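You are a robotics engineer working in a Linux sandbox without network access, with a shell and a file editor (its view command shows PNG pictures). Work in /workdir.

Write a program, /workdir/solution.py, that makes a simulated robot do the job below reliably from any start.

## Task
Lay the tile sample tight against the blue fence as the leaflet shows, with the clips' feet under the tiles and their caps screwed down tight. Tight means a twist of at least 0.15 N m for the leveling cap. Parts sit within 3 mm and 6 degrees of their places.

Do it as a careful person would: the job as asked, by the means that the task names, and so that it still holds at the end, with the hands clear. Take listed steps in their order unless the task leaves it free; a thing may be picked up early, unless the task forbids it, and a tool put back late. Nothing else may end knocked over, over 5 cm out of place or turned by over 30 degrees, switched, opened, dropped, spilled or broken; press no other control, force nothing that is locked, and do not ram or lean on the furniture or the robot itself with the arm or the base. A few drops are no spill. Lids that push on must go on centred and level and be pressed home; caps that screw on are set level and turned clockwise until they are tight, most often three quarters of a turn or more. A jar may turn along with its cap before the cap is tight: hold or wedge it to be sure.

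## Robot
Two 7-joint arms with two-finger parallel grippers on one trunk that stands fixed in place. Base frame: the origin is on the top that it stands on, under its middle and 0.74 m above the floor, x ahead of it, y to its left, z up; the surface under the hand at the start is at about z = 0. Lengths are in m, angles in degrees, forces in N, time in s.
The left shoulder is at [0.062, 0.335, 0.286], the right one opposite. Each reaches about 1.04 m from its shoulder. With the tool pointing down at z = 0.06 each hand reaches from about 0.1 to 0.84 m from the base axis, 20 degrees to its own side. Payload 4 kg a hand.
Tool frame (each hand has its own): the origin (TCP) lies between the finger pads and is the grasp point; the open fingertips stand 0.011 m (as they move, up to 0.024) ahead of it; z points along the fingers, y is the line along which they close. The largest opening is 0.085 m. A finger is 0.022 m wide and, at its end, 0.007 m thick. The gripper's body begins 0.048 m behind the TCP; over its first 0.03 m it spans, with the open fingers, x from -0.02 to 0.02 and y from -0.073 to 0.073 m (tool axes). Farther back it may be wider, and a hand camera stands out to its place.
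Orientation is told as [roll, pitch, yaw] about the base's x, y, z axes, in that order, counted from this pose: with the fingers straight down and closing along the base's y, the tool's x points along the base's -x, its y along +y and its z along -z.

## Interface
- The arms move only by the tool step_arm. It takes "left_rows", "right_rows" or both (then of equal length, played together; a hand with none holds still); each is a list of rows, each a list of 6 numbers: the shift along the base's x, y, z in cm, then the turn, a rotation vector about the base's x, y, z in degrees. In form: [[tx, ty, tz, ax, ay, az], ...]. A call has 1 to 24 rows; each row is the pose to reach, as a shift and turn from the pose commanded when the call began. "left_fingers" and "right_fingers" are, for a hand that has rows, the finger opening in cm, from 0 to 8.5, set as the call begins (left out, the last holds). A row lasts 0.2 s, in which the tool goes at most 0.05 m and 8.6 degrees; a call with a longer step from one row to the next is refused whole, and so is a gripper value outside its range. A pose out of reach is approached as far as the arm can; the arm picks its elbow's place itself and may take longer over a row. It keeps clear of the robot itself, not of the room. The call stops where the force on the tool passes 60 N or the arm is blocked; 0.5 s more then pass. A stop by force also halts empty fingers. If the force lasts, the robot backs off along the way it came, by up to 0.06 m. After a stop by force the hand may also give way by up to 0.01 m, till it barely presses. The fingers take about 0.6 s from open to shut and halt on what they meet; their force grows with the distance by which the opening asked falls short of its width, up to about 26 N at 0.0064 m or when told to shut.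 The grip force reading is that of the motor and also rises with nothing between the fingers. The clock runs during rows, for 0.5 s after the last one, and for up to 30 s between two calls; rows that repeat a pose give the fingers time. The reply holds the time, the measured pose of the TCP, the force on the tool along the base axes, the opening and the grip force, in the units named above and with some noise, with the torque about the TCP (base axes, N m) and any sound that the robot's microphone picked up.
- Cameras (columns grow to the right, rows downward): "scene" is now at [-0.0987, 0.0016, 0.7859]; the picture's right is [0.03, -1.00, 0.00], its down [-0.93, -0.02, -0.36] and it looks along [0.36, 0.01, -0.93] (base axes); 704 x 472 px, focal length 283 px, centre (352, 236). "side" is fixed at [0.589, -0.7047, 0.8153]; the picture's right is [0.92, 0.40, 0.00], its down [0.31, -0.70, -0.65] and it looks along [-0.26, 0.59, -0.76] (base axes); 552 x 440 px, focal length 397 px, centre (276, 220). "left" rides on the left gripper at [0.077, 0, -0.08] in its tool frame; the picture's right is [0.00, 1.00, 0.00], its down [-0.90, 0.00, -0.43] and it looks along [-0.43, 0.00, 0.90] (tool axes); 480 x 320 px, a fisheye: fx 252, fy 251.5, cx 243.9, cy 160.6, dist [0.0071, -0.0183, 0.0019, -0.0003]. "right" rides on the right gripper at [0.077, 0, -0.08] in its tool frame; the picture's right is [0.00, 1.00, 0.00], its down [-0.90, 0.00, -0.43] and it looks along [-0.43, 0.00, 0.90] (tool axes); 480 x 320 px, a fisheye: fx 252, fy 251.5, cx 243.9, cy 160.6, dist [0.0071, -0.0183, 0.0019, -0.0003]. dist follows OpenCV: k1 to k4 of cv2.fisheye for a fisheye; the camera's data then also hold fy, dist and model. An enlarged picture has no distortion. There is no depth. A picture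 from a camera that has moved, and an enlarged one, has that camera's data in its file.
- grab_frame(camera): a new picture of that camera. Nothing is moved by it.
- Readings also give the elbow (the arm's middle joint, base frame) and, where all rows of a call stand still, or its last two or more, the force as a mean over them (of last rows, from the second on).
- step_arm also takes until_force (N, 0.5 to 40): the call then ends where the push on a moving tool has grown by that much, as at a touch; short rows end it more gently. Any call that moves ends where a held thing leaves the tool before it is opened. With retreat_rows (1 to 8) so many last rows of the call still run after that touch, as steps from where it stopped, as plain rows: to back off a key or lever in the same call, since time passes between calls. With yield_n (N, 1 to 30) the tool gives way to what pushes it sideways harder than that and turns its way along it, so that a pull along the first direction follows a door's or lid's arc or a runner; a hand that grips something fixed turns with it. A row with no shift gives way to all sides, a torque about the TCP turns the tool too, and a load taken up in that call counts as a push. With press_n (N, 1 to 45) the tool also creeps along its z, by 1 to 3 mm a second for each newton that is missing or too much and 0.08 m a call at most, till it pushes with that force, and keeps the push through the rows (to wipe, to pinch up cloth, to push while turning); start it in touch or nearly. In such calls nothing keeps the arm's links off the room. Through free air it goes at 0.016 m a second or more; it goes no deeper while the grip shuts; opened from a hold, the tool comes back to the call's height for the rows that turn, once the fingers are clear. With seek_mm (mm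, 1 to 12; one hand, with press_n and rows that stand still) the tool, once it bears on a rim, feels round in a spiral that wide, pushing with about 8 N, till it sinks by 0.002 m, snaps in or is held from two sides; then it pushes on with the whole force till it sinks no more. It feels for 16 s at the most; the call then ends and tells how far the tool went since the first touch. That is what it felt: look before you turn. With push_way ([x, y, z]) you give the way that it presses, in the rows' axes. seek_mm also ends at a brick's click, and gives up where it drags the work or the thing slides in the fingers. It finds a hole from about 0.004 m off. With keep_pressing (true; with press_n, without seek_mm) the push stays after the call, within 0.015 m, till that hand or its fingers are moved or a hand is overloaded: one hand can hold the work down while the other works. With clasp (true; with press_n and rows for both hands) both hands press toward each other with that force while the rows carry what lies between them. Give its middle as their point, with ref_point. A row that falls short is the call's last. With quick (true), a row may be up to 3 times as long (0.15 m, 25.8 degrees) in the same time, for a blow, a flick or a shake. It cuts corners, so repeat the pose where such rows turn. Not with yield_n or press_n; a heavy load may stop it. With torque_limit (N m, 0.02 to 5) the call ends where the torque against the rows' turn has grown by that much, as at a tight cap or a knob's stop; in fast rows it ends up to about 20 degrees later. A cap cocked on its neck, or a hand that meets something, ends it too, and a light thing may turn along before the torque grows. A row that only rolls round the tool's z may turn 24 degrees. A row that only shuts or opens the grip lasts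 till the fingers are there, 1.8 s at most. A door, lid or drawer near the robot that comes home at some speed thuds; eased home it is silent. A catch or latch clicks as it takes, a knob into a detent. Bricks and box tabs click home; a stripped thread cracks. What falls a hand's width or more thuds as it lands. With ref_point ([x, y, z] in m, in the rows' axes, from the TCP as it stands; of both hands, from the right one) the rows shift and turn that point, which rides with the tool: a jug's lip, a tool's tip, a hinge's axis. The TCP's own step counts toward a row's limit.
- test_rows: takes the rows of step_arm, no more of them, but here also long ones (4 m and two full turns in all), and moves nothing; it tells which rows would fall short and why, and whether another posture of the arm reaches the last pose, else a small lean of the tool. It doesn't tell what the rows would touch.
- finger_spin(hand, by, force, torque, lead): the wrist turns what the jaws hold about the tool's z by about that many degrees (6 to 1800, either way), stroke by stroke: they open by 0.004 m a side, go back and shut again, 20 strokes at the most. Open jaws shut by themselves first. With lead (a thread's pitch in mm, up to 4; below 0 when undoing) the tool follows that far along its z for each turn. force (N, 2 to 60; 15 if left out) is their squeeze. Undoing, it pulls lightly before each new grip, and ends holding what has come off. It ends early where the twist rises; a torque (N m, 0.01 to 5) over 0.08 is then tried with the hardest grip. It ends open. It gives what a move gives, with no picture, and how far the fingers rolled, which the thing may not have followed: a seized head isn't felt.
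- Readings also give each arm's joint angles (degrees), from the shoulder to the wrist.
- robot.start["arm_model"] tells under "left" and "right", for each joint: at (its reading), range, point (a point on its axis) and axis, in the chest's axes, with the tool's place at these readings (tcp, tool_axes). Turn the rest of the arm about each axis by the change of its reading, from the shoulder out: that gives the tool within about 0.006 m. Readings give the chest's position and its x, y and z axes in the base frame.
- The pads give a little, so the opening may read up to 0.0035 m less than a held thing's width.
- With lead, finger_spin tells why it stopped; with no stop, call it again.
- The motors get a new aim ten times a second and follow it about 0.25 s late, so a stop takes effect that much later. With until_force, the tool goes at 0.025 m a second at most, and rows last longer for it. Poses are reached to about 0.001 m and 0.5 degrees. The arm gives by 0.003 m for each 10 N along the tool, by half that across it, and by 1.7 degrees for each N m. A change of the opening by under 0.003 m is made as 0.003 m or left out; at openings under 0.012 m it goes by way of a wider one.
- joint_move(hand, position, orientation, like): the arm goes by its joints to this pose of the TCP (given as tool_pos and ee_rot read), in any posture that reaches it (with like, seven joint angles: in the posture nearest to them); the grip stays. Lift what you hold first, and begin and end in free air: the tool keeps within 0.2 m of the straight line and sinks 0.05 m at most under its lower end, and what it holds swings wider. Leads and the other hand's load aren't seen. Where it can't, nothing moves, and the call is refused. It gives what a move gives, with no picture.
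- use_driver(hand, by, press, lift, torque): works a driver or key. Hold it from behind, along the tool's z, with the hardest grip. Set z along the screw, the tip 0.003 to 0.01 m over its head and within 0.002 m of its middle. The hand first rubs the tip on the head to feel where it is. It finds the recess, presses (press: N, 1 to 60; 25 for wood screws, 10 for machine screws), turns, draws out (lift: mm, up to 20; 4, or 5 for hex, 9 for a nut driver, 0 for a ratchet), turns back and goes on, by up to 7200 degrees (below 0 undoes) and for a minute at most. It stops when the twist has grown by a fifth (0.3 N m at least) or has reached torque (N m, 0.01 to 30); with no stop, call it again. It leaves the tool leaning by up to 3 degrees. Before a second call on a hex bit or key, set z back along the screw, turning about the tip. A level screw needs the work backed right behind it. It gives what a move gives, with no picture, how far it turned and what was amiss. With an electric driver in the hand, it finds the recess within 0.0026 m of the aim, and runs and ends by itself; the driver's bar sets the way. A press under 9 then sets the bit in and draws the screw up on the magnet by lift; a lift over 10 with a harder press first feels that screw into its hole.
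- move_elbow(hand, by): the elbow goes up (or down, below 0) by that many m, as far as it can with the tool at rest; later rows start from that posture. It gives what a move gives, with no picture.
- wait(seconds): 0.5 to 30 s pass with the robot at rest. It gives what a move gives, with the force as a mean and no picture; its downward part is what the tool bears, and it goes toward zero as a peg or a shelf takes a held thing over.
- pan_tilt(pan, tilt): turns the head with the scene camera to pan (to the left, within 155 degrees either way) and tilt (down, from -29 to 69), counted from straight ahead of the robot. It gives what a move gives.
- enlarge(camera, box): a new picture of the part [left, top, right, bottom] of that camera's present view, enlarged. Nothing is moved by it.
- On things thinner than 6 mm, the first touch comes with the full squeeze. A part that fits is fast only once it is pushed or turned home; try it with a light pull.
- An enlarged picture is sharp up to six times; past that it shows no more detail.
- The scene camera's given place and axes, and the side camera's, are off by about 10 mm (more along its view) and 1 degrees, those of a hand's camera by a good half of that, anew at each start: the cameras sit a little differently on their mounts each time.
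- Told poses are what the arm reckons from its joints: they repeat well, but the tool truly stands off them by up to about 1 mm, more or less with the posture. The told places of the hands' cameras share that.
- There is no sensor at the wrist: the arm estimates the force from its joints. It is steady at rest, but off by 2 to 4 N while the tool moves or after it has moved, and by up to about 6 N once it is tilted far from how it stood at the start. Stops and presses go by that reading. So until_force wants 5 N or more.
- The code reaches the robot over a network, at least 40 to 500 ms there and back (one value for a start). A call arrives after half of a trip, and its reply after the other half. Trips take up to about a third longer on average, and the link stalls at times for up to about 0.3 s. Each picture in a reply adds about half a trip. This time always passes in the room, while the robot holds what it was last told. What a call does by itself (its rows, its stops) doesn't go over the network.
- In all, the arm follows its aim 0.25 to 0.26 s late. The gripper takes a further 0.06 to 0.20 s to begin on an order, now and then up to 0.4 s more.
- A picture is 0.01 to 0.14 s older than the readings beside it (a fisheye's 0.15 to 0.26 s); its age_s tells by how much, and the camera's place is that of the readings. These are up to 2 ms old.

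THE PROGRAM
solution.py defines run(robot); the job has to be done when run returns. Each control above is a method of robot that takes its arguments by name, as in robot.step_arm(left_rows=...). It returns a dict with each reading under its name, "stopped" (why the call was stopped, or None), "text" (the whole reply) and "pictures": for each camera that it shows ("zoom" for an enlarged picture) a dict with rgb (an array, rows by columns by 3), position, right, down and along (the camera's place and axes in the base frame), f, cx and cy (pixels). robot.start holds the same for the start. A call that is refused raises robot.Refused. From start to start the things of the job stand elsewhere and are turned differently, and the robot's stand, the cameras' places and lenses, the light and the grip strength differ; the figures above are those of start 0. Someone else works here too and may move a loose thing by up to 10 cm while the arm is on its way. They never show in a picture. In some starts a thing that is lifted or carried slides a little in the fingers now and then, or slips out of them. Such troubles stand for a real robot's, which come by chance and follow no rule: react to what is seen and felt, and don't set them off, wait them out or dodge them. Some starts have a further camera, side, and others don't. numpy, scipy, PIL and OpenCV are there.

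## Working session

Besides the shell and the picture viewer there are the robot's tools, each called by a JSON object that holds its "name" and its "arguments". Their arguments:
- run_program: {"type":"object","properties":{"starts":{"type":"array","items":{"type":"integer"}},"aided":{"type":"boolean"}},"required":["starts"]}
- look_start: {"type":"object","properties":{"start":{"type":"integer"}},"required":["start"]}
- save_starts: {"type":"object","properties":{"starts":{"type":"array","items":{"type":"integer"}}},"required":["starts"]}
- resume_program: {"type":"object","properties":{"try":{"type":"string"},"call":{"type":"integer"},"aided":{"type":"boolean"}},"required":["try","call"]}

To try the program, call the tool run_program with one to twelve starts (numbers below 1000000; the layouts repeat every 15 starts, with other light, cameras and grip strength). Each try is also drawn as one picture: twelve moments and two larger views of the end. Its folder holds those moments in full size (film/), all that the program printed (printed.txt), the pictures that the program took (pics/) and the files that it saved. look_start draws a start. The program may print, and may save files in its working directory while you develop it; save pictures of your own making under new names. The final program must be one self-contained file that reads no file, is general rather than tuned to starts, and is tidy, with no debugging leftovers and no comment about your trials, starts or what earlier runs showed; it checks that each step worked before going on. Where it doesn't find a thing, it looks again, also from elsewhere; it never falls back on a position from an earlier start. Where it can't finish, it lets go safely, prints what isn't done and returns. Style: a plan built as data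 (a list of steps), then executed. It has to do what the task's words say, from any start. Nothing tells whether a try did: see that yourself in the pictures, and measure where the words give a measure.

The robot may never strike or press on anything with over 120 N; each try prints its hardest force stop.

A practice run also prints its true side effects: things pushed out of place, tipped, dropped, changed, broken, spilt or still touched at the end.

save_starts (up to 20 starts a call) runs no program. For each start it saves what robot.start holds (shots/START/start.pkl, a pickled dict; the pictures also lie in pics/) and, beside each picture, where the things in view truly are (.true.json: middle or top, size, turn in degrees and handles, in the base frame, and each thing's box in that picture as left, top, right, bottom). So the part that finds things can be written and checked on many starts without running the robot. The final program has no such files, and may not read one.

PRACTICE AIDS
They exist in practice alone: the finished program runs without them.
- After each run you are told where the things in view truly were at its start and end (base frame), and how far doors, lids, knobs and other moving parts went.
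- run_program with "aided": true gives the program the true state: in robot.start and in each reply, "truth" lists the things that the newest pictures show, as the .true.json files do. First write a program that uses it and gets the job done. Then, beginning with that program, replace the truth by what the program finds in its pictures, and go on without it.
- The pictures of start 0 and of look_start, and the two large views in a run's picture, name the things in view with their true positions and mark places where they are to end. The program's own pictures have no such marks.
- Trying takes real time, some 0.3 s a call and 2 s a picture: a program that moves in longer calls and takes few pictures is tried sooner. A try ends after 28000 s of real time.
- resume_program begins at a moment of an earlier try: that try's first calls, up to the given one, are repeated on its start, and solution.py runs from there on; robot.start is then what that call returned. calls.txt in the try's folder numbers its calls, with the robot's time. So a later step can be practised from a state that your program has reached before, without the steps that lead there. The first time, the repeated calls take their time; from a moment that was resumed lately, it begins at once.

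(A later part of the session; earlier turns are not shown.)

```bash
cd /workdir && cat src/10_geometry.py src/20_vision.py
```

```text
"""Lays the tile sample of the leaflet against the blue fence and screws the leveling caps tight.

Lengths are in metres, angles in degrees, and poses are 4 x 4 matrices in the robot's base frame.
The board's own frame has its origin on the table under the fence's inner corner, x pointing out
from the back fence and y along it. A part's frame has its origin in the middle of its underside.
"""
import contextlib
import functools
import itertools
from dataclasses import dataclass, replace

import cv2
import numpy as np
from scipy.optimize import least_squares
from scipy.spatial import cKDTree
from scipy.spatial.transform import Rotation


class Trouble(Exception):
    """A step can't be done."""


# ---------------------------------------------------------------------------------------- poses

def shift(x=0.0, y=0.0, z=0.0):
    pose = np.eye(4)
    pose[:3, 3] = x, y, z
    return pose


def turn(x=0.0, y=0.0, z=0.0):
    """The turn by a rotation vector."""
    pose = np.eye(4)
    pose[:3, :3] = Rotation.from_rotvec([x, y, z], degrees=True).as_matrix()
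    return pose


def turn_vector(pose):
    return Rotation.from_matrix(pose[:3, :3]).as_rotvec(degrees=True)


def flat(x, y, z=0.0, yaw=0.0):
    return shift(x, y, z) @ turn(z=yaw)


def placed(pose, position):
    """The same orientation at another position."""
    pose = pose.copy()
    pose[:3, 3] = position
    return pose


def apply(pose, points):
    return np.asarray(points, float) @ pose[:3, :3].T + pose[:3, 3]


def heading(pose):
    return np.degrees(np.arctan2(pose[1, 0], pose[0, 0]))


def lean(pose):
    """How far the pose's z axis is from the plumb line."""
    return np.degrees(np.arccos(min(1.0, abs(pose[2, 2]))))


def tipping(pose):
    """The level rotation vector that tips the plumb line onto the pose's z axis."""
    axis = np.cross([0, 0, 1], pose[:3, 2])
    return axis / max(np.linalg.norm(axis), 1e-9) * lean(pose)


def wrap(angle, period=360.0):
    return (angle + period / 2) % period - period / 2


def apart(a, b):
    """Distance of two poses seen from above."""
    return np.linalg.norm(a[:2, 3] - b[:2, 3])


inv = np.linalg.inv
UP = np.array([0.0, 0.0, 1.0])
DOWN = np.diag([-1.0, 1.0, -1.0, 1.0])      # the tool pointing down, closing along y


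# --------------------------------------------------------------------------------------- shapes

def box(xs, ys, zs):
    return np.array(list(itertools.product(xs, ys, zs)), float)


def lathe(*rings, sides=24):
    """The corners of a round body, from (radius, height) pairs."""
    a = np.arange(sides) * 2 * np.pi / sides
    return np.vstack([np.c_[r * np.cos(a), r * np.sin(a), np.full(sides, z)] for r, z in rings])


def spread(low, high, step):
    return np.linspace(low, high, int(np.ceil((high - low) / step - 1e-6)) + 1)


def filled(xs, ys, zs, step):
    """Points that fill a box."""
    return box(*(spread(low, high, step) for low, high in (xs, ys, zs)))


def post(radius, low, high, step):
    """Points on an upright cylinder."""
    sides = max(8, int(2 * np.pi * radius / step))
    return lathe(*((radius, z) for z in spread(low, high, step)), sides=sides)


@dataclass(eq=False)
class Kind:
    """What the parts of one kind have in common."""
    name: str
    colour: str
    size: tuple             # extent along its x, y and z
    pieces: list            # convex bodies whose outline shows in its colour
    cloud: np.ndarray       # points on it, to keep the hand clear of it
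    width: float            # what the fingers read when they hold it
    opening: float          # how far the fingers open to take it
    grip_height: float      # where the middle of the pads should lie
    collar: float           # the fingertips stay above this height
    period: float           # the turn about z after which it looks the same
    veiled: tuple = ()      # (low corner, high corner) of a region that other things hide

    @property
    def is_tile(self):
        return self.name.endswith("tile")

    @property
    def middle(self):
        return np.array([0.0, 0.0, self.size[2] / 2])

    @property
    def bounds(self):
        x, y, z = self.size
        return np.array([[-x / 2, -y / 2, 0.0], [x / 2, y / 2, z]])


def tile_kind(colour, length, glazed):
    xs, ys = (-0.025, 0.025), (-length / 2, length / 2)
    glaze = box((-0.0249, 0.0249), (-glazed / 2, glazed / 2), [0.010])
    return Kind(colour + " tile", colour, (0.05, length, 0.010), [glaze],
                filled(xs, ys, (0.002, 0.010), 0.009), 0.0496, 0.068, 0.005, 0.0015, 180)


GREEN = tile_kind("green", 0.125, 0.122)        # spacer lugs stand out at its ends
CREAM = tile_kind("cream", 0.250, 0.2496)
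CLIP = Kind("clip", "yellow", (0.036, 0.022, 0.046),
            [box((-0.018, 0.018), (-0.0111, 0.0111), (0.0, 0.0023)),
             box((-0.001, 0.001), (-0.009, 0.009), (0.002, 0.014)),
             lathe((0.005, 0.014), (0.005, 0.043), (0.0035, 0.046))],
            np.vstack([filled((-0.018, 0.018), (-0.011, 0.011), (0.002, 0.002), 0.008),
                       post(0.005, 0.008, 0.046, 0.007)]),
            0.0097, 0.034, 0.036, 0.016, 180)
CAP = Kind("cap", "red", (0.036, 0.036, 0.028),
           [lathe((0.018, 0.0), (0.018, 0.0035), (0.013, 0.008)),
            lathe((0.0129, 0.007), (0.0129, 0.028))],
           np.vstack([post(0.018, 0.004, 0.004, 0.007), post(0.0135, 0.007, 0.028, 0.007)]),
           0.0263, 0.048, 0.022, 0.009, 15)
KINDS = (GREEN, CREAM, CLIP, CAP)

# What shows of a clip between two tiles, and of one with a tile on one side only.
STEM = replace(CLIP, pieces=CLIP.pieces[2:], veiled=((-1, -1, -1), (1, 1, 0.016)))
HALF_CLIP = replace(CLIP, pieces=[box((0.0, 0.018), (-0.0111, 0.0111), (0.0, 0.0023)), CLIP.pieces[2]],
                    veiled=((-1, -1, -1), (0.009, 1, 0.016)))


@dataclass(eq=False)
class Part:
    kind: Kind
    pose: np.ndarray

    @property
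    def middle(self):
        return apply(self.pose, self.kind.middle)

    @property
    def cloud(self):
        return apply(self.pose, self.kind.cloud)


# The board, in its own frame.
BED_TOP, RIB_TOP, FENCE_TOP, TILE_TOP = 0.012, 0.0155, 0.0223, 0.0255
BED = ((-0.020, 0.200), (-0.020, 0.275))
FENCES = [((-0.020, 0.0), (-0.020, 0.275)), ((0.0, 0.200), (-0.020, 0.0))]
SCREWS = np.array([[-0.010, 0.245, FENCE_TOP], [-0.010, 0.025, FENCE_TOP],
                   [0.0375, -0.010, FENCE_TOP], [0.1775, -0.010, FENCE_TOP]])
BOARD_MIDDLE = np.array([0.090, 0.1275, RIB_TOP])

# The leaflet, in a frame under the middle of its lower edge, with x pointing out from its face.
LEAFLET_WIDTH, LEAFLET_HEIGHT, LEAFLET_LEAN, LEAFLET_DEPTH = 0.42, 0.265, 0.137, 0.193
LEAFLET_HULL = np.vstack([box((0.0, -LEAFLET_DEPTH), (-0.21, 0.21), [0.0]),
                          box([-LEAFLET_LEAN], (-0.21, 0.21), [LEAFLET_HEIGHT])])


def fingertip(gap):
    """How far the fingertips stand ahead of the tool's origin at this opening."""
    return np.interp(gap, [0.0, 0.012, 0.030, 0.050, 0.070, 0.085],
                     [0.0240, 0.0242, 0.0236, 0.0208, 0.0162, 0.0110])


def hand_boxes(gap):
    """The hand in its tool frame, as (low corner, high corner) pairs.

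    The fingers and the palm, which the hand's camera sees, come first."""
    h, t = gap / 2, fingertip(gap)
    finger = [((-0.011, h, t - 0.038), (0.011, h + 0.007, t)),
              ((-0.008, h, t - 0.033), (0.008, h + 0.014, t - 0.007)),
              ((-0.014, h, t - 0.045), (0.014, h + 0.024, t - 0.032)),
              ((-0.019, h, t - 0.058), (0.019, h + 0.032, t - 0.044)),
              ((-0.019, min(h, 0.02), -0.100), (0.019, 0.066 + 0.2 * h, t - 0.060))]
    mirrored = [((low[0], -high[1], low[2]), (high[0], -low[1], high[2])) for low, high in finger]
    body = [((-0.020, -0.040, -0.080), (0.020, 0.040, -0.049)),
            ((-0.038, -0.040, -0.130), (0.038, 0.040, -0.070)),
            ((-0.055, -0.020, -0.122), (0.097, 0.020, -0.080)),
            ((-0.045, -0.047, -0.172), (0.080, 0.047, -0.128))]
    return np.array(finger + mirrored + body)


BOXES_IN_SIGHT = 11


def corners(bounds):
    return box(*np.transpose(bounds))


# --------------------------------------------------------------------------------------- vision

USUAL_TABLE_COLOUR = np.array([119.0, 105.0, 83.0])


def ramp(value, low, high):
    return np.clip((value - low) / (high - low), 0, 1).astype(np.float32)


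def nudge(change, about):
    """The small motion [x, y, z, rotation vector] about a point."""
    return shift(*(about + change[:3])) @ turn(*change[3:]) @ shift(*-np.asarray(about))


class View:
    """A picture and the camera that took it. The camera sits on a carrier, a hand or the head."""

    def __init__(self, picture, carrier, told=None):
        self.rgb = picture["rgb"].astype(np.float32)
        self.carrier = carrier
        self.told = self.told_pose(picture) if told is None else told
        self.focal = np.array([picture["f"], picture.get("fy", picture["f"])], float)
        self.centre = np.array([picture["cx"], picture["cy"]], float) - 0.5
        self.dist = picture.get("dist")
        self.clear = np.ones(self.rgb.shape[:2], np.float32)
        self.set_table_colour(USUAL_TABLE_COLOUR)
        self.correct(np.eye(4))

    @staticmethod
    def told_pose(picture):
        pose = shift(*picture["position"])
        u, _, v = np.linalg.svd(np.array([picture["right"], picture["down"], picture["along"]]).T)
        pose[:3, :3] = u @ v
        return pose

    def set_table_colour(self, colour):
        self.table_colour, self.maps = colour, {}
        return colour

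    def correct(self, mount):
        """Allows for the camera's error of mounting, a small motion in the carrier's frame."""
        self.pose = self.carrier @ mount @ inv(self.carrier) @ self.told
        self.origin = self.pose[:3, 3]
        return self

    def bend(self, angle):
        return 1 + sum(k * angle ** (2 * i + 2) for i, k in enumerate(self.dist))

    def project(self, points):
        local = (np.asarray(points, float) - self.origin) @ self.pose[:3, :3]
        if self.dist is None:
            return local[..., :2] / np.maximum(local[..., 2:], 1e-3) * self.focal + self.centre
        radius = np.maximum(np.linalg.norm(local[..., :2], axis=-1, keepdims=True), 1e-9)
        angle = np.minimum(np.arctan2(radius, local[..., 2:]), 1.5)
        return local[..., :2] * angle * self.bend(angle) / radius * self.focal + self.centre

    def on_plane(self, pixels, z):
        """Where the rays through these pixels meet the height z."""
        m = (np.asarray(pixels, float) - self.centre) / self.focal
        depth = np.ones(m.shape[:-1] + (1,))
        if self.dist is not None:
            angle = radius = np.maximum(np.linalg.norm(m, axis=-1, keepdims=True), 1e-9)
            for _ in range(6):
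                angle = radius / self.bend(angle)
            m, depth = m * np.sin(angle) / radius, np.cos(angle)
        rays = np.concatenate([m, depth], -1) @ self.pose[:3, :3].T
        return self.origin + rays * (z - self.origin[2]) / np.minimum(rays[..., 2:], -1e-3)

    def frame(self, point, half):
        """A box inside the picture that reaches `half` pixels round a point, if it can."""
        size = np.array(self.rgb.shape[1::-1])
        half = np.minimum(half, size / 2)
        middle = np.clip(self.project(point), half, size - half)
        return np.r_[middle - half, middle + half].round().astype(int).tolist()

    def read(self, image, pixels):
        """The image's values at these pixels; zero outside the picture."""
        shape = pixels.shape[:-1]
        grid = np.clip(pixels, -9, 9000).astype(np.float32).reshape(-1, shape[-1], 2)
        if len(grid) > 30000:
            grid = grid.reshape(shape[0], -1, 2)
        values = cv2.remap(image, grid[..., 0], grid[..., 1], cv2.INTER_LINEAR)
        return values.reshape(shape + image.shape[2:])

    def silhouette(self, bodies, grow=0):
        """The mask of the pixels that these convex bodies cover."""
        mask = np.zeros(self.clear.shape, np.uint8)
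        for body in bodies:
            a, b = np.triu_indices(len(body))
            mix = np.linspace(0, 1, 7)[:, None, None]
            points = (mix * body[a] + (1 - mix) * body[b]).reshape(-1, 3)
            points = points[(points - self.origin) @ self.pose[:3, 2] > 0.01]
            if len(points) > 2:
                pixels = np.clip(self.project(points), -5000, 5000).round().astype(np.int32)
                cv2.fillConvexPoly(mask, cv2.convexHull(pixels), 1)
        return cv2.dilate(mask, np.ones((2 * grow + 1,) * 2, np.uint8))

    def hide(self, bodies, grow=2):
        """Leaves out of all measurements what lies behind these bodies."""
        self.clear = self.clear * (1 - self.silhouette(bodies, grow))
        return self

    def likeness(self, colour):
        """How much each pixel has this colour, from 0 to 1, judged against the table's colour."""
        if not self.maps:
            smooth = cv2.GaussianBlur(self.rgb, (0, 0), 0.7)
            r, g, b = np.moveaxis(smooth / self.table_colour + 0.04, -1, 0)
            total = r + g + b
            warm, cool = np.log(r / g), np.log(b / g)
            lit = ramp(total, 0.55, 0.8)
            self.maps = {
                "red": ramp((r - np.maximum(g, b)) / total, 0.05, 0.14),
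                "yellow": ramp((np.minimum(r, g) - b) / total, 0.04, 0.13),
                "green": ramp(-warm, 0.12, 0.20) * ramp(-cool, -0.36, -0.28) * lit,
                "blue": ramp(cool - warm, 0.55, 0.80) * ramp(cool, 0.33, 0.45),
                "cream": (ramp(total, 3.3, 3.9) * ramp(cool, 0.04, 0.10) * ramp(-cool, -0.34, -0.27)
                          * ramp(warm, -0.22, -0.15)),
                "table": ramp(-abs(warm), -0.09, -0.05) * ramp(-abs(cool), -0.13, -0.08) * lit}
        return self.maps[colour]


class TopView:
    """A square of a level plane, drawn as seen from straight above."""

    def __init__(self, view, middle, half, z, cell=0.004):
        self.view, self.cell = view, cell
        self.corner = np.asarray(middle[:2]) - half
        steps = np.arange(int(2 * half / cell)) * cell
        x, y = np.meshgrid(self.corner[0] + steps, self.corner[1] + steps)
        self.pixels = view.project(np.dstack([x, y, np.full_like(x, z)]))
        self.clear = view.read(view.clear, self.pixels)

    def draw(self, colour):
        return self.view.read(self.view.likeness(colour), self.pixels) * self.clear

    def point(self, cell):
        return self.corner + np.asarray(cell) * self.cell

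    def stencil(self, rectangles, yaw, half, grow=0.0):
        """The (x range, y range) rectangles, turned about the middle of a square image."""
        n = int(half / self.cell)
        image = np.zeros((2 * n + 1,) * 2, np.uint8)
        for xs, ys in rectangles:
            points = box((xs[0] - grow, xs[1] + grow), (ys[0] - grow, ys[1] + grow), [0])
            cells = apply(turn(z=yaw), points[[0, 1, 3, 2]])[:, :2] / self.cell + n
            cv2.fillConvexPoly(image, (cells * 16).round().astype(np.int32), 1, shift=4)
< truncated 31 characters >float32)

    def match(self, colour, rectangles, yaws, least):
        """Yields, the best first, the (x, y, yaw) where the rectangles have that colour and
        their surroundings don't."""
        image = self.draw(colour)
        half = max(np.hypot(x, y) for xs, ys in rectangles for x in xs for y in ys) + 0.03

        def mean(kernel):
            kernel = kernel / kernel.sum()
            seen = cv2.filter2D(self.clear, -1, kernel, borderType=cv2.BORDER_CONSTANT)
            total = cv2.filter2D(image, -1, kernel, borderType=cv2.BORDER_CONSTANT)
            return total / np.maximum(seen, 0.6)

        best, best_yaw = np.zeros_like(image), np.zeros_like(image)
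        for yaw in yaws if image.sum() > 50 else []:
            inner, near, far = (self.stencil(rectangles, yaw, half, g) for g in (-0.003, 0.002, 0.014))
            score = mean(inner) - mean(far - near)
            best_yaw[score > best] = yaw
            best = np.maximum(best, score)
        while best.max() > least:
            row, column = np.unravel_index(best.argmax(), best.shape)
            yaw = best_yaw[row, column]
            yield (*self.point([column, row]), yaw)
            taken = self.stencil(rectangles, yaw, half, 0.02)
            rows, columns = np.nonzero(taken)
            best[np.clip(rows + row - len(taken) // 2, 0, len(best) - 1),
                 np.clip(columns + column - len(taken) // 2, 0, len(best) - 1)] = 0


def outline(view, pieces, pose, spacing):
    """Points on the outline of convex pieces, in their own frame, and its normals in the picture."""
    toward = apply(pose, np.vstack(pieces).mean(0)) - view.origin
    aim = Rotation.align_vectors([[0, 0, 1]], [toward])[0].as_matrix()

    def flatten(points):
        local = (apply(pose, points) - view.origin) @ aim.T
        return (local[:, :2] / np.maximum(local[:, 2:], 1e-3)).astype(np.float32)

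    rims = [p[cv2.convexHull(flatten(p) * 1000, returnPoints=False)[:, 0]] for p in pieces]
    points, ahead = [], []
    for rim in rims:
        ends = np.roll(rim, -1, 0)
        lengths = np.linalg.norm(ends - rim, axis=1)
        marks = np.arange(spacing / 2, lengths.sum(), spacing)
        edge = np.searchsorted(np.cumsum(lengths), marks)
        way = (ends - rim)[edge] / lengths[edge, None]
        samples = ends[edge] - way * (np.cumsum(lengths)[edge] - marks)[:, None]
        free = np.ones(len(samples), bool)
        for other in (r for r in rims if r is not rim):
            a = flatten(other)
            side, offset = np.roll(a, -1, 0) - a, flatten(samples)[:, None] - a
            free &= (side[:, 0] * offset[..., 1] - side[:, 1] * offset[..., 0]).min(1) < 0
        points.append(samples[free])
        ahead.append(samples[free] + way[free] * 1e-4)
    points, ahead = np.vstack(points), np.vstack(ahead)
    tangents = view.project(apply(pose, ahead)) - view.project(apply(pose, points))
    tangents /= np.maximum(np.linalg.norm(tangents, axis=1, keepdims=True), 1e-9)
    return points, tangents[:, ::-1] * [1, -1]


def find_edges(view, kind, pixels, normals, reach):
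    """Looks for the part's edge along each normal, up to `reach` pixels either way.

    Returns the offsets, which points have an edge, and which could be seen at all."""
    steps = np.arange(-reach - 1.5, reach + 1.6, 0.5)
    lines = pixels[:, None] + steps[None, :, None] * normals[:, None]
    clear = view.read(view.clear, lines) > 0.99
    if kind.is_tile:
        # The glaze is even, so its edge is the first marked change on the way out.
        profile = np.log(view.read(view.rgb, lines) + 25)
        profile = cv2.GaussianBlur(profile, (7, 1), 1.2)
        change = profile[:, 4:] - profile[:, :-4]
        grey = change.mean(-1, keepdims=True)
        slope = np.linalg.norm(2.5 * (change - grey) + 0.6 * grey, axis=-1) * clear[:, 4:]
        strong = slope >= np.maximum(0.07, 0.35 * slope.max(1, keepdims=True))
    else:
        profile = cv2.GaussianBlur(view.read(view.likeness(kind.colour), lines), (5, 1), 0.8)
        slope = (profile[:, :-4] - profile[:, 4:]) * clear[:, 4:]
        rank = slope * np.exp(-0.5 * (steps[2:-2] / (reach + 1)) ** 2)
        strong = (slope > 0.25) & (rank >= 0.85 * rank.max(1, keepdims=True))
    peak = strong[:, 1:-1] & (slope[:, 1:-1] >= slope[:, :-2]) & (slope[:, 1:-1] > slope[:, 2:])
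    at, row = peak.argmax(1) + 1, np.arange(len(pixels))
    before, top, after = (slope[row, at + d] for d in (-1, 0, 1))
    offsets = steps[at + 2] + 0.25 * (before - after) / np.minimum(before - 2 * top + after, -1e-6)
    seen = clear[:, len(steps) // 2 - 3:len(steps) // 2 + 4].all(1)
    return offsets, peak.any(1) & clear[row, at] & clear[row, np.minimum(at + 6, len(steps) - 1)], seen


ON_A_LEVEL = np.diag([0.01, 0.01, 0.0, 0.0, 0.0, 15.0])[[0, 1, 5]]


@dataclass
class Fit:
    pose: np.ndarray
    agreement: float = 0.0      # share of the outline in sight that lies on an edge
    in_sight: float = 0.0       # share of the outline that is in sight

    @property
    def good(self):
        return self.agreement > 0.6 and self.in_sight > 0.4


def fit(views, kind, pose, freedoms=ON_A_LEVEL, doubt=0.008):
    """Moves a part's model till its outline lies on the edges in the pictures.

    Each row of `freedoms` is a motion that the part may have made, at its usual size, about its
    middle and in the base's axes. `doubt` is how far off the outline may be at first."""
    middle = apply(pose, kind.middle)
    amounts = np.zeros(len(freedoms))
    spacing = 0.005 if kind.is_tile else 0.0015

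    def moved(values):
        return nudge(values @ freedoms, middle) @ pose

    result = Fit(pose)
    for reach in np.geomspace(doubt, min(doubt, 0.0012), 6):
        now = moved(amounts)
        rates, misses, close, seen = [], [], [], []
        for view in views:
            size = np.linalg.norm(middle - view.origin) / view.focal[0]     # of a pixel at the part
            points, normals = outline(view, kind.pieces, now, spacing)
            if kind.veiled:
                shown = ((points < kind.veiled[0]) | (points > kind.veiled[1])).any(1)
                points, normals = points[shown], normals[shown]
            pixels = view.project(apply(now, points))
            offsets, found, visible = find_edges(view, kind, pixels, normals, max(2, round(reach / size)))
            unit = max(1.0, 0.00025 / size)
            rate = [((view.project(apply(moved(amounts + 0.01 * e), points)) - pixels) * normals).sum(1)
                    for e in np.eye(len(amounts))]
            rates.append(np.transpose(rate)[found] * 100 / unit)
            misses.append(offsets[found] / unit)
            close.append((found & (abs(offsets) < max(1.3, 0.0008 / size)))[visible])
            seen.append(visible)
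        rates, misses = np.vstack(rates), np.concatenate(misses)
        if len(misses) < 8:
            return Fit(now)
        step = np.zeros(len(amounts))
        for _ in range(8):
            left = misses - rates @ step
            weights = 0.3 / (1 + (left / max(0.5, np.median(abs(left)))) ** 2)
            step = np.linalg.solve((rates.T * weights) @ rates + np.eye(len(step)),
                                   (rates.T * weights) @ misses - amounts)
        amounts = amounts + step
        close = np.concatenate(close)
        result = Fit(moved(amounts), close.sum() / max(1, len(close)), np.concatenate(seen).mean())
    return result


def colour_share(view, kind, pose):
    """The share of the part's silhouette that shows its colour."""
    mask = view.silhouette([apply(pose, p[::max(1, len(p) // 24)]) for p in kind.pieces]) * view.clear
    return (view.likeness(kind.colour) * mask).sum() / max(1.0, mask.sum())


def find_board(view):
    """The board's rough pose from its L of blue fences, or None."""
    top = TopView(view, (0.3, 0.0), 0.75, FENCE_TOP, cell=0.005)
    about_middle = [tuple(np.subtract(r, m) for r, m in zip(fence, BOARD_MIDDLE)) for fence in FENCES]
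    for x, y, yaw in top.match("blue", about_middle, np.arange(0, 360, 3), 0.6):
        return flat(x, y, 0, yaw) @ shift(*-BOARD_MIDDLE[:2])
    return None


def find_screws(view, board):
    """The fence's white screws in a picture, as (index, pixel) pairs."""
    blue = (view.likeness("blue") > 0.5).astype(np.uint8)
    contours, nesting = cv2.findContours(blue, cv2.RETR_CCOMP, cv2.CHAIN_APPROX_NONE)
    spots = []
    for contour, links in zip(contours, nesting[0] if contours else []):
        if links[3] < 0 or len(contour) < 8:
            continue
        across = np.ptp(view.on_plane(contour[:, 0], FENCE_TOP), axis=0)[:2]
        mask = cv2.drawContours(np.zeros_like(blue), [contour], -1, 1, -1)
        red = view.rgb[..., 0]
        low = np.median(red[cv2.dilate(mask, np.ones((5, 5), np.uint8)) > mask])
        high = red[mask > 0].max()
        if across.min() > 0.004 and across.max() < 0.018 and high > low + 35:
            moments = cv2.moments(mask * np.clip((red - low) / (high - low) - 0.2, 0, 0.6))
            spots.append([moments["m10"] / moments["m00"], moments["m01"] / moments["m00"]])
    if not spots:
        return []
    errors = view.on_plane(spots, FENCE_TOP)[:, None, :2] - apply(board, SCREWS)[:, :2]
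    near = errors[np.linalg.norm(errors, axis=-1) < (0.05 if len(spots) > 1 else 0.012)]
    groups = [np.argwhere(np.linalg.norm(errors - e, axis=-1) < 0.016) for e in near]
    best = max(groups, key=len, default=[])
    return [(screw, np.array(spots[spot])) for spot, screw in best] if len(best) >= min(2, len(spots)) else []


def solve_mount(sightings, board, pivot, board_is_known=False):
    """A camera's error of mounting and the board's pose, from (view, screws) pairs.

    Returns them and the typical miss, in metres on the board."""
    usual = np.array([0.007] * 3 + [0.8] * 3 + [0.03, 0.03, 3.0]) * np.r_[[1] * 6, [not board_is_known] * 3]

    def unpack(x):
        x = x * usual
        return nudge(x[:6], pivot), board @ flat(x[6], x[7], 0, x[8])

    def misses(x):
        mount, pose = unpack(x)
        screws = apply(pose, SCREWS)
        return np.concatenate([(view.correct(mount).on_plane(pixel, FENCE_TOP) - screws[i])[:2]
                               for view, found in sightings for i, pixel in found])

    x = least_squares(lambda x: np.r_[misses(x) / 0.0004, x / 2], np.zeros(9), loss="soft_l1").x
    return (*unpack(x), np.median(abs(misses(x))))


def table_colour(views, board):
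    """The table's colour as one camera shows it, from a band around the board."""
    band = filled((-0.02, 0.28), (-0.10, 0.36), (0, 0), 0.01)
    band = apply(board, band[(band[:, 0] > 0.24) | (abs(band[:, 1] - BOARD_MIDDLE[1]) > 0.19)])
    colours = np.vstack([v.read(v.rgb * v.clear[..., None], v.project(band)) for v in views])
    colours = colours[(colours[:, 0] > colours[:, 1]) & (colours[:, 1] > 1.08 * colours[:, 2])]
    return np.median(colours, axis=0) if len(colours) > 30 else views[0].table_colour


def find_table(view, board):
    """The corners of the part of the table that the picture shows."""
    middle = apply(board, BOARD_MIDDLE)
    top = TopView(view, middle, 0.9, 0.0, cell=0.008)
    mask = cv2.morphologyEx((top.draw("table") > 0.5).astype(np.uint8), cv2.MORPH_OPEN, np.ones((6, 6)))
    _, labels, stats, _ = cv2.connectedComponentsWithStats(mask)
    large = 1 + np.flatnonzero(stats[1:, cv2.CC_STAT_AREA] > 0.25 * stats[1:, cv2.CC_STAT_AREA].max(initial=0))
    points = np.vstack([top.point(np.argwhere(np.isin(labels, large))[:, ::-1]), middle[:2]])
    return cv2.convexHull(points.astype(np.float32))[:, 0]


def find_leaflet(view, board):
    """The leaflet's pose: where the table shows just outside its outline and not inside it."""
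    def border(margin):
        up = np.linspace(0.05, 0.5, 10)
        sides = [np.c_[-LEAFLET_LEAN * up, np.full(10, s * (LEAFLET_WIDTH / 2 + margin)), LEAFLET_HEIGHT * up]
                 for s in (-1, 1)]
        return np.vstack(sides + [box([margin], np.linspace(-0.2, 0.2, 20), [0.0])])

    places = apply(board, filled((-0.25, -0.02), (-0.15, 0.40), (0, 0), 0.006))
    best = (-np.inf, None)
    for yaw in heading(board) + np.arange(-45, 46, 1.5):
        outer, inner = (view.read(view.likeness("table"),
                                  view.project(places[:, None] + apply(turn(z=yaw), border(m)))).mean(1)
                        for m in (0.007, -0.007))
        score = outer - inner
        if score.max() > best[0]:
            best = (score.max(), flat(*places[score.argmax()], yaw))
    return best[1]


def guess_tiles(view, kind, middle, half):
    top = TopView(view, middle, half, kind.size[2])
    rectangle = tuple((-s / 2, s / 2) for s in kind.size[:2])
    found = top.match(kind.colour, [rectangle], np.arange(0, 180, 5), 0.5)
    return [[flat(x, y, 0, yaw)] for x, y, yaw in itertools.islice(found, 6)]


def guess_small_parts(view, kind):
    mask = (view.likeness(kind.colour) * view.clear > 0.5).astype(np.uint8)
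    mask = cv2.morphologyEx(mask, cv2.MORPH_CLOSE, np.ones((3, 3), np.uint8))
    _, _, stats, middles = cv2.connectedComponentsWithStats(mask)
    guesses = []
    for area, pixel in zip(stats[1:, cv2.CC_STAT_AREA], middles[1:]):
        point = view.on_plane(pixel, 0.011)
        area = area * (np.linalg.norm(point - view.origin) / view.focal[0]) ** 2
        if 0.0003 < area < 0.003:
            guesses.append([flat(*point[:2], 0, yaw) for yaw in np.arange(0, kind.period, 30)])
    return guesses



def stands_on_table(view, part):
    """Whether the table shows around the part."""
    body = [apply(part.pose, corners(part.kind.bounds))]
    pixels = view.focal[0] / np.linalg.norm(part.middle - view.origin)      # to a metre
    ring = (view.silhouette(body, round(0.016 * pixels)) - view.silhouette(body, 1)) * view.clear
    return (view.likeness("table") * ring).sum() > 0.25 * ring.sum()


def is_gone(view, part):
    """Whether the bare table shows where the part was."""
    pixels = view.project(part.cloud)
    return (view.read(view.likeness("table") * view.clear, pixels) > 0.5).mean() > 0.7


def find_parts(view, middle, half, known):
    """The parts that stand on the table within `half` of a point."""
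    parts = []
    for kind in KINDS:
        guesses = guess_tiles(view, kind, middle, half + 0.1) if kind.is_tile else guess_small_parts(view, kind)
        guesses += [[part.pose] for part in known if part.kind is kind]
        for poses in guesses:
            if (np.linalg.norm(poses[0][:2, 3] - middle[:2]) > half
                    or any(p.kind is kind and apart(p.pose, poses[0]) < 0.02 for p in parts)):
                continue
            best = max((fit([view], kind, pose) for pose in poses), key=lambda f: f.agreement)
            part = Part(kind, best.pose)
            if best.good and colour_share(view, kind, best.pose) > 0.45 and stands_on_table(view, part):
                parts.append(part)
    return parts
```

```bash
cd /workdir && cat src/30_room.py src/40_arm.py
```

```text
# ------------------------------------------------------------------------- reach and obstacles

SIDES = {"left": 1, "right": -1}
UPPER_ARM, FOREARM, HAND = 0.4208, 0.3143, 0.3095
ARM_RADIUS = 0.047
WIDE_OPEN = 0.070
CRUISE = 0.072          # a hand and its load travel no lower than this
HOVER = CRUISE + 0.012  # from here a hand looks at a part before taking it
ABOVE_ALL = 0.31        # nothing on or near the table is as tall


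def shoulder(side):
    return np.array([0.06, 0.33 * SIDES[side], 0.286])


def parking_pose(side):
    x, y, _ = shoulder(side) + apply(turn(z=40 * SIDES[side]), [0.44, 0, 0])
    return flat(x, y, 0.34, -50 * SIDES[side]) @ DOWN


class Posture:
    """How an arm reaches each of several tool poses, with its elbow straight up."""

    def __init__(self, side, poses):
        poses = np.reshape(poses, (-1, 4, 4))
        self.wrists = poses[:, :3, 3] - HAND * poses[:, :3, 2]
        x, y, z = (self.wrists - shoulder(side)).T
        span = np.sqrt(x * x + y * y + z * z)

        def corner(a, b, opposite):
            return np.arccos(np.clip((a * a + b * b - opposite ** 2) / (2 * a * b), -1, 1))

        swing = np.arctan2(y, x)
        pitch = np.arctan2(np.hypot(x, y), z) - corner(UPPER_ARM, span, FOREARM)
        bend = np.pi - corner(UPPER_ARM, FOREARM, span)
        upper = Rotation.from_euler("ZY", np.c_[swing, pitch])
        self.elbows = shoulder(side) + upper.apply([0, 0, UPPER_ARM])
        forearm = Rotation.from_euler("ZY", np.c_[swing, pitch + bend]).as_matrix()
        w = forearm.transpose(0, 2, 1) @ poses[:, :3, :3] * [-1, -1, 1]
        twist, nod = np.arctan2(w[:, 1, 2], w[:, 0, 2]), np.arccos(np.clip(w[:, 2, 2], -1, 1))
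        roll = np.arctan2(w[:, 2, 1], -w[:, 2, 0])
        s = SIDES[side]
        self.joints = np.degrees(np.c_[-s * swing, pitch, 0 * pitch, bend, s * twist, nod, s * roll])
        swing, _, _, bend, twist, nod, roll = abs(self.joints).T
        self.possible = ((swing < 165) & (bend > 14) & (bend < 143.5) & (twist < 125)
                         & (nod > 5) & (nod < 110) & (roll < 168))
        near_limits = [(bend - 133) / 10, (38 - bend) / 15, (roll - 135) / 20, (20 - nod) / 15,
                       (twist - 80) / 40]
        self.strain = np.where(self.possible, (np.maximum(near_limits, 0) ** 2).sum(0), np.inf)

    def is_smooth(self):
        """Whether the arm can go through the poses one after the other."""
        return self.possible.all() and abs(np.diff(self.joints[:, 6])).max(initial=0) < 60


def line(a, b, step=0.02):
    return np.linspace(a, b, int(np.linalg.norm(np.subtract(b, a)) / step) + 2)


def robot_bodies(side):
    """What of the robot itself is in this arm's way, as (points, distance to keep) pairs."""
    other = "left" if side == "right" else "right"
    parked = Posture(other, parking_pose(other))
    joints = [shoulder(other), parked.elbows[0], parked.wrists[0]]
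    columns = [line(shoulder(s) * [1, 1, 0], shoulder(s) + [0, 0, 0.02], 0.015) for s in SIDES]
    return [(post(0.052, 0.0, 0.06, 0.012), 0.010),
            (filled((-0.115, 0.08), (-0.03, 0.03), (0.095, 0.115), 0.015), 0.012),
            (line([0, 0, 0.06], [0, 0, 0.10]), 0.045),
            (line([0, 0, 0.11], [-0.16, 0, 0.74]), 0.034),
            (np.vstack(columns), 0.060),
            (np.vstack([line(a, b) for a, b in zip(joints, joints[1:])]), 0.08),
            (line(parked.wrists[0], parking_pose(other)[:3, 3] + [0, 0, 0.06]), 0.12)]


def leaflet_cloud():
    up = spread(0, 1, 0.065)
    faces = [np.c_[foot + (-LEAFLET_LEAN - foot) * up, 0 * up, LEAFLET_HEIGHT * up]
             for foot in (0.0, -0.07, -0.13, -LEAFLET_DEPTH)]
    return np.vstack([np.vstack(faces) + [0, y, 0] for y in spread(-0.21, 0.21, 0.02)])


def within(polygon, points):
    """How far each point lies inside a convex polygon; negative outside."""
    sides = np.roll(polygon, -1, 0) - polygon
    inward = sides[:, ::-1] * [-1, 1] / np.maximum(np.linalg.norm(sides, axis=1, keepdims=True), 1e-9)
    return ((np.asarray(points)[..., None, :2] - polygon) * inward).sum(-1).min(-1)


def box_distance(points, boxes):
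    outside = np.maximum(np.maximum(boxes[:, 0] - points[:, None], points[:, None] - boxes[:, 1]), 0)
    return np.sqrt((outside ** 2).sum(-1).min(1))


@dataclass
class Load:
    """A part in a hand."""
    kind: Kind
    grip: np.ndarray        # the tool's pose in the part's frame


def extremes(gap, load=None):
    """The corners of the hand and of what it holds, in the tool frame."""
    points = [corners(b) for b in hand_boxes(gap)]
    if load:
        points.append(apply(inv(load.grip), corners(load.kind.bounds)))
    return np.vstack(points)


def raised(pose, height, gap, load=None, way=UP):
    """The pose, shifted along `way` till the hand's lowest point is at this height."""
    return shift(*way / way[2] * (height - apply(pose, extremes(gap, load))[:, 2].min())) @ pose


class Obstacles:
    """All that one arm has to keep clear of."""

    def __init__(self, side, board, leaflet, table, clouds):
        self.side, self.board, self.table = side, board, table
        tall = robot_bodies(side) + [(apply(leaflet, leaflet_cloud()), 0.018)]
        fences = np.vstack([filled(*f, (FENCE_TOP, FENCE_TOP), 0.007) for f in FENCES])
        groups = tall + [(cloud, 0.0025) for cloud in [apply(board, fences), *clouds]]
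        self.points = np.vstack([points for points, _ in groups])
        self.margins = np.concatenate([np.full(len(points), margin) for points, margin in groups])
        self.tree = cKDTree(self.points)
        self.tall = np.arange(len(self.points)) < sum(len(points) for points, _ in tall)
        own_column = np.linalg.norm(self.points[:, :2] - shoulder(side)[:2], axis=1) < 0.001
        self.tall &= ~own_column

    def over_ground(self, points):
        """Whether the points are above the bed and the table, and high up where the table ends."""
        x, y, _ = apply(inv(self.board), points).T
        over_bed = (abs(x - np.mean(BED[0])) < np.ptp(BED[0]) / 2 + 0.005) \
            & (abs(y - np.mean(BED[1])) < np.ptp(BED[1]) / 2 + 0.005)
        ground = np.where(within(self.table, points) < -0.09, 0.28, RIB_TOP * over_bed)
        return (points[:, 2] > ground + 0.0005).all()

    def room(self, poses, gap, load=None, wanted=0.0):
        """The least spare distance of the arm to any obstacle; the search ends below `wanted`."""
        boxes, outermost = hand_boxes(gap), extremes(gap)
        posture = Posture(self.side, poses)
        least = 0.05
        for pose, wrist, elbow in zip(np.reshape(poses, (-1, 4, 4)), posture.wrists, posture.elbows):
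            if not self.over_ground(np.vstack([apply(pose, outermost), wrist - [0, 0, ARM_RADIUS]])):
                return -1.0
            near = self.tree.query_ball_point(apply(pose, [0, 0, -0.06]), 0.24)
            local = apply(inv(pose), self.points[near])
            spare = [box_distance(local, boxes) - self.margins[near]]
            if load:
                spare.append(box_distance(apply(load.grip, local), load.kind.bounds[None]) - self.margins[near])
            for a, b in ((apply(pose, [0, 0, -0.19]), wrist), (wrist, elbow)):
                offsets = self.points[self.tall] - a
                along = np.clip(offsets @ (b - a) / ((b - a) @ (b - a)), 0, 1)
                distance = np.linalg.norm(offsets - along[:, None] * (b - a), axis=1)
                spare.append(distance - self.margins[self.tall] - ARM_RADIUS)
            least = min(least, np.concatenate(spare).min())
            if least < wanted:
                break
        return least

    def can_descend(self, pose, gap, way=UP):
        """Whether the hand can come down to this pose, and leave it, along `way`."""
        path = [pose] + straight(pose, raised(pose, HOVER, gap, way=way), 0.012)
        return Posture(self.side, path).possible.all() and self.room(path, gap) >= 0


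# ---------------------------------------------------------------------------------------- paths

def straight(start, goal, step=0.04, angle=7.5, least=1):
    """Evenly spaced poses after `start`, up to `goal`."""
    way, about = goal[:3, 3] - start[:3, 3], turn_vector(goal @ inv(start))
    n = int(max(least, np.ceil(np.linalg.norm(way) / step), np.ceil(np.linalg.norm(about) / angle)))
    return [placed(turn(*about * i / n) @ start, start[:3, 3] + way * i / n) for i in range(1, n + 1)]


def polar(side, pose):
    """A tool pose as seen from the shoulder: the wrist's bearing and distance, the tool's height,
    its lean (two numbers) and its roll."""
    x, y, _ = apply(pose, [0, 0, -HAND]) - shoulder(side)
    bearing = np.degrees(np.arctan2(y, x))
    local = turn(z=-bearing) @ pose @ DOWN
    tip = tipping(local)
    return np.array([bearing, np.hypot(x, y), pose[2, 3], tip[0], tip[1], heading(turn(*-tip) @ local)])


def sweep(side, start, goal, turns, bulge, height, outermost):
    """A path round the shoulder that keeps the hand's outermost points above `height`."""
    a, b = polar(side, start), polar(side, goal)
    b[5] = a[5] + wrap(b[5] - a[5]) + 360 * turns
    share = np.linspace(0, 1, 240)
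    bearing, radius, z, tip_x, tip_y, roll = (a + share[:, None] * (b - a)).T
    radius = np.maximum(radius + bulge * np.sin(np.pi * share), min(a[1], b[1], 0.255))
    swing = Rotation.from_rotvec(np.outer(bearing, [0, 0, 1]), degrees=True)
    rotations = (swing * Rotation.from_rotvec(np.c_[tip_x, tip_y, 0 * z], degrees=True)
                 * Rotation.from_rotvec(np.outer(roll, [0, 0, 1]), degrees=True))
    poses = np.tile(np.eye(4), (len(z), 1, 1))
    poses[:, :3, :3] = rotations.as_matrix() @ DOWN[:3, :3]
    z = np.maximum(z, height - (poses[:, 2, :3] @ outermost.T).min(1))
    stretch = max(0.70, *(np.linalg.norm(apply(pose, [0, 0, -HAND]) - shoulder(side)) for pose in (start, goal)))
    radius = np.minimum(radius, np.sqrt(stretch ** 2 - (z - HAND * poses[:, 2, 2] - shoulder(side)[2]) ** 2))
    poses[:, :3, 3] = shoulder(side) + swing.apply(np.outer(radius, [1, 0, 0])) + HAND * poses[:, :3, 2]
    poses[:, 2, 3] = z
    effort = np.maximum(np.linalg.norm(np.diff(poses[:, :3, 3], axis=0), axis=1) / 0.04,
                        np.degrees((rotations[1:] * rotations[:-1].inv()).magnitude()) / 7.0)
    done = np.r_[0, np.cumsum(effort + 1e-9)]
    rows = np.searchsorted(done, np.linspace(0, done[-1], int(done[-1]) + 2)[1:-1])
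    return [poses[0], *poses[rows], poses[-1]]


def legs(start, goal):
    """A straight stretch of a path with a pause at either end, so that no corner is cut."""
    return [start, *straight(start, goal), goal] if np.linalg.norm((goal - start)[:3, 3]) > 0.002 else []


def routes(obstacles, start, goal, gap, load):
    """Yields free paths from one pose to another, the plainest first: up, across and down."""
    side, outermost = obstacles.side, extremes(gap, load)

    def aloft(pose):
        return max(pose, raised(pose, CRUISE, gap, load), key=lambda p: p[2, 3])

    def link(a, b, turns, bulge=0.0, height=CRUISE):
        across = sweep(side, a, b, turns, bulge, height, outermost)
        path = legs(a, across[0]) + across[1:] + legs(across[-1], b)
        free = (Posture(side, path[min(2, len(path) - 1):]).is_smooth()
                and obstacles.room(path, gap, load, wanted) >= wanted)
        return path if free else None

    def any_link(a, b):
        return link(a, b, 0) or link(a, b, 1) or link(a, b, -1)

    first, last = aloft(start), aloft(goal)
    up, down = legs(start, first), legs(last, goal)
    wanted = min(0.010, obstacles.room([first, last], gap, load, -1.0) - 0.002)
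    detours = itertools.product((0, 1, -1), (0, -0.07, 0.07, -0.15, 0.15), (CRUISE, 0.14, 0.21))
    for detour in sorted(detours, key=lambda d: 0.02 * abs(d[0]) + 0.6 * abs(d[1]) + d[2]):
        path = link(first, last, *detour)
        if path:
            yield up + path + down

    # In a tight spot, grow trees of free paths out from both ends till they meet.
    random = np.random.default_rng(0)
    heads, tails = [(first, up)], [(last, down)]
    for i in range(400):
        tree = (heads, tails)[i % 2]
        pose, known = tree[random.integers(len(tree))]
        stop = aloft(placed(turn(z=random.normal(0, 35)) @ pose, pose[:3, 3] + random.normal(0, 0.07, 3)))
        if Posture(side, stop).strain[0] > 2 or obstacles.room([stop], gap, load) < wanted:
            continue
        path = any_link(pose, stop) if tree is heads else any_link(stop, pose)
        if path:
            tree.append((stop, known + path + [stop] if tree is heads else [stop] + path + known))
            pairs = [(tree[-1], tail) for tail in tails] if tree is heads else [(head, tree[-1]) for head in heads]
            for (a, before), (b, after) in sorted(pairs, key=lambda pair: apart(pair[0][0], pair[1][0]))[:3]:
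                path = any_link(a, b)
                if path:
                    yield before + path + after

# ----------------------------------------------------------------------------------------- arms

class Setback(Exception):
    """Something went otherwise than planned; the step can be tried again."""


class Dropped(Setback):
    """The part is no longer in the hand."""


class Askew(Setback):
    """The part has slid in the hand."""


class Arm:
    """One arm with its hand and camera."""

    def __init__(self, robot, side):
        self.robot, self.side = robot, side
        self.note(robot.start)
        self.aim = self.pose                    # the pose last commanded
        self.lens = robot.start["pictures"][side]
        self.camera = inv(self.pose) @ View.told_pose(self.lens)
        self.mount = np.eye(4)                  # the camera's error of mounting
        self.table_colour = USUAL_TABLE_COLOUR
        self.board = None                       # the board's pose as this arm reckons it
        self.load = None
        self.parked = False
        self.way_out = UP                       # how the hand leaves the spot where it is

    def note(self, reply):
        pose = shift(*reply[self.side + "_tool_pos"])
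        pose[:3, :3] = Rotation.from_euler("xyz", reply[self.side + "_ee_rot"], degrees=True).as_matrix()
        self.pose = pose @ DOWN
        self.gap = reply[self.side + "_finger_gap"]
        self.twist = reply[self.side + "_torque"][2]
        self.joints = np.array(reply[self.side + "_joint angles"])
        self.elbow = np.array(reply[self.side + "_elbow"])

    def rows(self, poses, base):
        rows, last = [], np.zeros(3)
        for pose in poses:
            about = turn_vector(pose @ inv(base))
            other_way = about * (1 - 360 / max(np.linalg.norm(about), 1e-9))
            last = min(about, other_way, key=lambda v: np.linalg.norm(v - last))
            rows.append(np.r_[100 * (pose - base)[:3, 3], last].round(4).tolist())
        return {self.side + "_rows": rows}

    def play(self, poses, base, gap=None, **options):
        """Goes through the poses, taking `base` for the present one. True if a limit in the options ends it."""
        if gap is not None:
            options[self.side + "_fingers"] = round(100 * gap, 2)
        self.parked = False
        for first in range(0, len(poses), 24):
            reply = self.robot.step_arm(**self.rows(poses[first:first + 24], base), **options)
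            self.note(reply)
            base = self.aim = poses[first:first + 24][-1]
            stopped = reply["stopped"] or ""
            if stopped or "press_n" in options:
                self.aim = self.pose
            if self.load and ("left the tool" in stopped or self.gap < self.load.kind.width - 0.006):
                raise Dropped(f"the {self.load.kind.name} slipped out of the fingers")
            if "asked" in stopped:
                return True
            if stopped:
                raise Setback(f"the {self.side} arm {stopped}")
        return False

    def follow(self, path, gap=None):
        """Moves through free air and comes to rest."""
        # The joints stick a little, so only half of a small gap between aim and pose is to be trusted.
        near = np.linalg.norm((self.aim - self.pose)[:3, 3]) < 0.0015
        halfway = straight(self.pose, self.aim, angle=180, least=2)[0]
        self.play(path + path[-1:], halfway if near else self.pose, gap)
        miss = inv(path[-1]) @ self.pose
        if np.linalg.norm(miss[:3, 3]) > 0.004 or np.linalg.norm(turn_vector(miss)) > 2.5:
            self.aim = self.pose
            raise Setback(f"the {self.side} arm fell short of its pose")

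    def glide(self, goal, gap=None, step=0.03):
        self.follow(straight(self.pose, goal, step), gap)

    def settle(self, goal):
        """Moves to a pose close by, and once more if it misses it by much."""
        self.glide(goal, step=0.015)
        if apart(self.pose, goal) > 0.0008:
            self.glide(goal)

    def bear(self, way, step=0.002, **options):
        """Shifts the tool from its commanded pose, as it must while it touches something."""
        return self.play(straight(self.aim, shift(*way) @ self.aim, step), self.aim, **options)

    def lower(self, depth, force=6.0):
        """Sinks by `depth`, against its way out, or till it meets something. Returns how far it stopped short."""
        bottom, way = self.pose[2, 3] - depth, self.way_out / self.way_out[2]
        for _ in range(4):
            before = self.pose[2, 3]
            if not self.bear(way * (bottom - before), 0.004, until_force=force):
                break
            if before - self.pose[2, 3] < 0.0015 or self.pose[2, 3] - bottom < 0.0025:
                break
            self.bear(way * 0.0008)       # the force reading wanders, so a touch has to repeat
        return self.pose[2, 3] - bottom

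    def fingers(self, gap):
        self.play([self.aim], self.aim, gap)

    def release(self, gap):
        self.load = None
        self.fingers(gap)

    def rise(self, height=CRUISE):
        goal = raised(self.pose, height, self.gap, self.load, self.way_out)
        if goal[2, 3] > self.pose[2, 3] + 0.001:
            self.glide(goal, step=0.02)
        self.way_out = UP

    def can_follow(self, path):
        picked = np.unique(np.linspace(0, len(path) - 1, 24).round().astype(int))
        reply = self.robot.test_rows(**self.rows([path[i] for i in picked], self.pose))
        return "every row is in reach" in reply["text"]

    def mend_posture(self):
        """Brings the elbow back up if it has wandered aside."""
        if Posture(self.side, self.pose).elbows[0, 2] - self.elbow[2] > 0.02:
            self.note(self.robot.move_elbow(hand=self.side, by=0.2))
            self.aim = self.pose

    def is_twisted(self):
        """Whether the joints hold the tool in another way than the paths are planned for."""
        return abs(self.joints[2]) > 95 or abs(self.joints[4]) > 150 or self.joints[5] < -15 or self.joints[1] < -8

    def withdraw(self, goal):
        """Goes to a pose high above everything, and gets the joints as the paths are planned for."""
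        self.rise(ABOVE_ALL)
        paths = [sweep(self.side, self.pose, goal, turns, 0, ABOVE_ALL, extremes(self.gap)) for turns in (0, 1, -1)]
        for path in [] if self.is_twisted() else paths:
            posture = Posture(self.side, path[min(4, len(path) - 1):])
            if posture.is_smooth() and abs(posture.joints[0, 6] - self.joints[6]) < 100 and self.can_follow(path):
                return self.follow(path)
        self.rise(ABOVE_ALL + 0.09)
        high = shift(z=0.08) @ goal
        angles = Rotation.from_matrix((high @ DOWN)[:3, :3]).as_euler("xyz", degrees=True)
        self.note(self.robot.joint_move(hand=self.side, position=high[:3, 3].tolist(), orientation=angles.tolist(),
                                        like=Posture(self.side, high).joints[0].tolist()))
        self.aim = self.pose
        self.glide(goal)

    def picture(self, around=None, half=None):
        """A picture of the hand's camera: plain, or enlarged to `half` pixels round a point."""
        if half is None:
            picture = self.robot.grab_frame(camera=self.side)["pictures"][self.side]
        else:
            plain = View(self.lens, self.pose, self.pose @ self.camera).correct(self.mount)
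            picture = self.robot.enlarge(camera=self.side, box=plain.frame(around, half))["pictures"]["zoom"]
        view = View(picture, View.told_pose(picture) @ inv(self.camera)).correct(self.mount)
        view.set_table_colour(self.table_colour)
        return view.hide([apply(view.carrier, corners(b)) for b in hand_boxes(self.gap)[:BOXES_IN_SIGHT]])


    def close_view(self, part):
        """A picture that shows a part near the fingers as large as it can."""
        if part.kind is GREEN:
            return self.picture()
        return self.picture(part.middle, 240 if part.kind is CREAM else 105)
```

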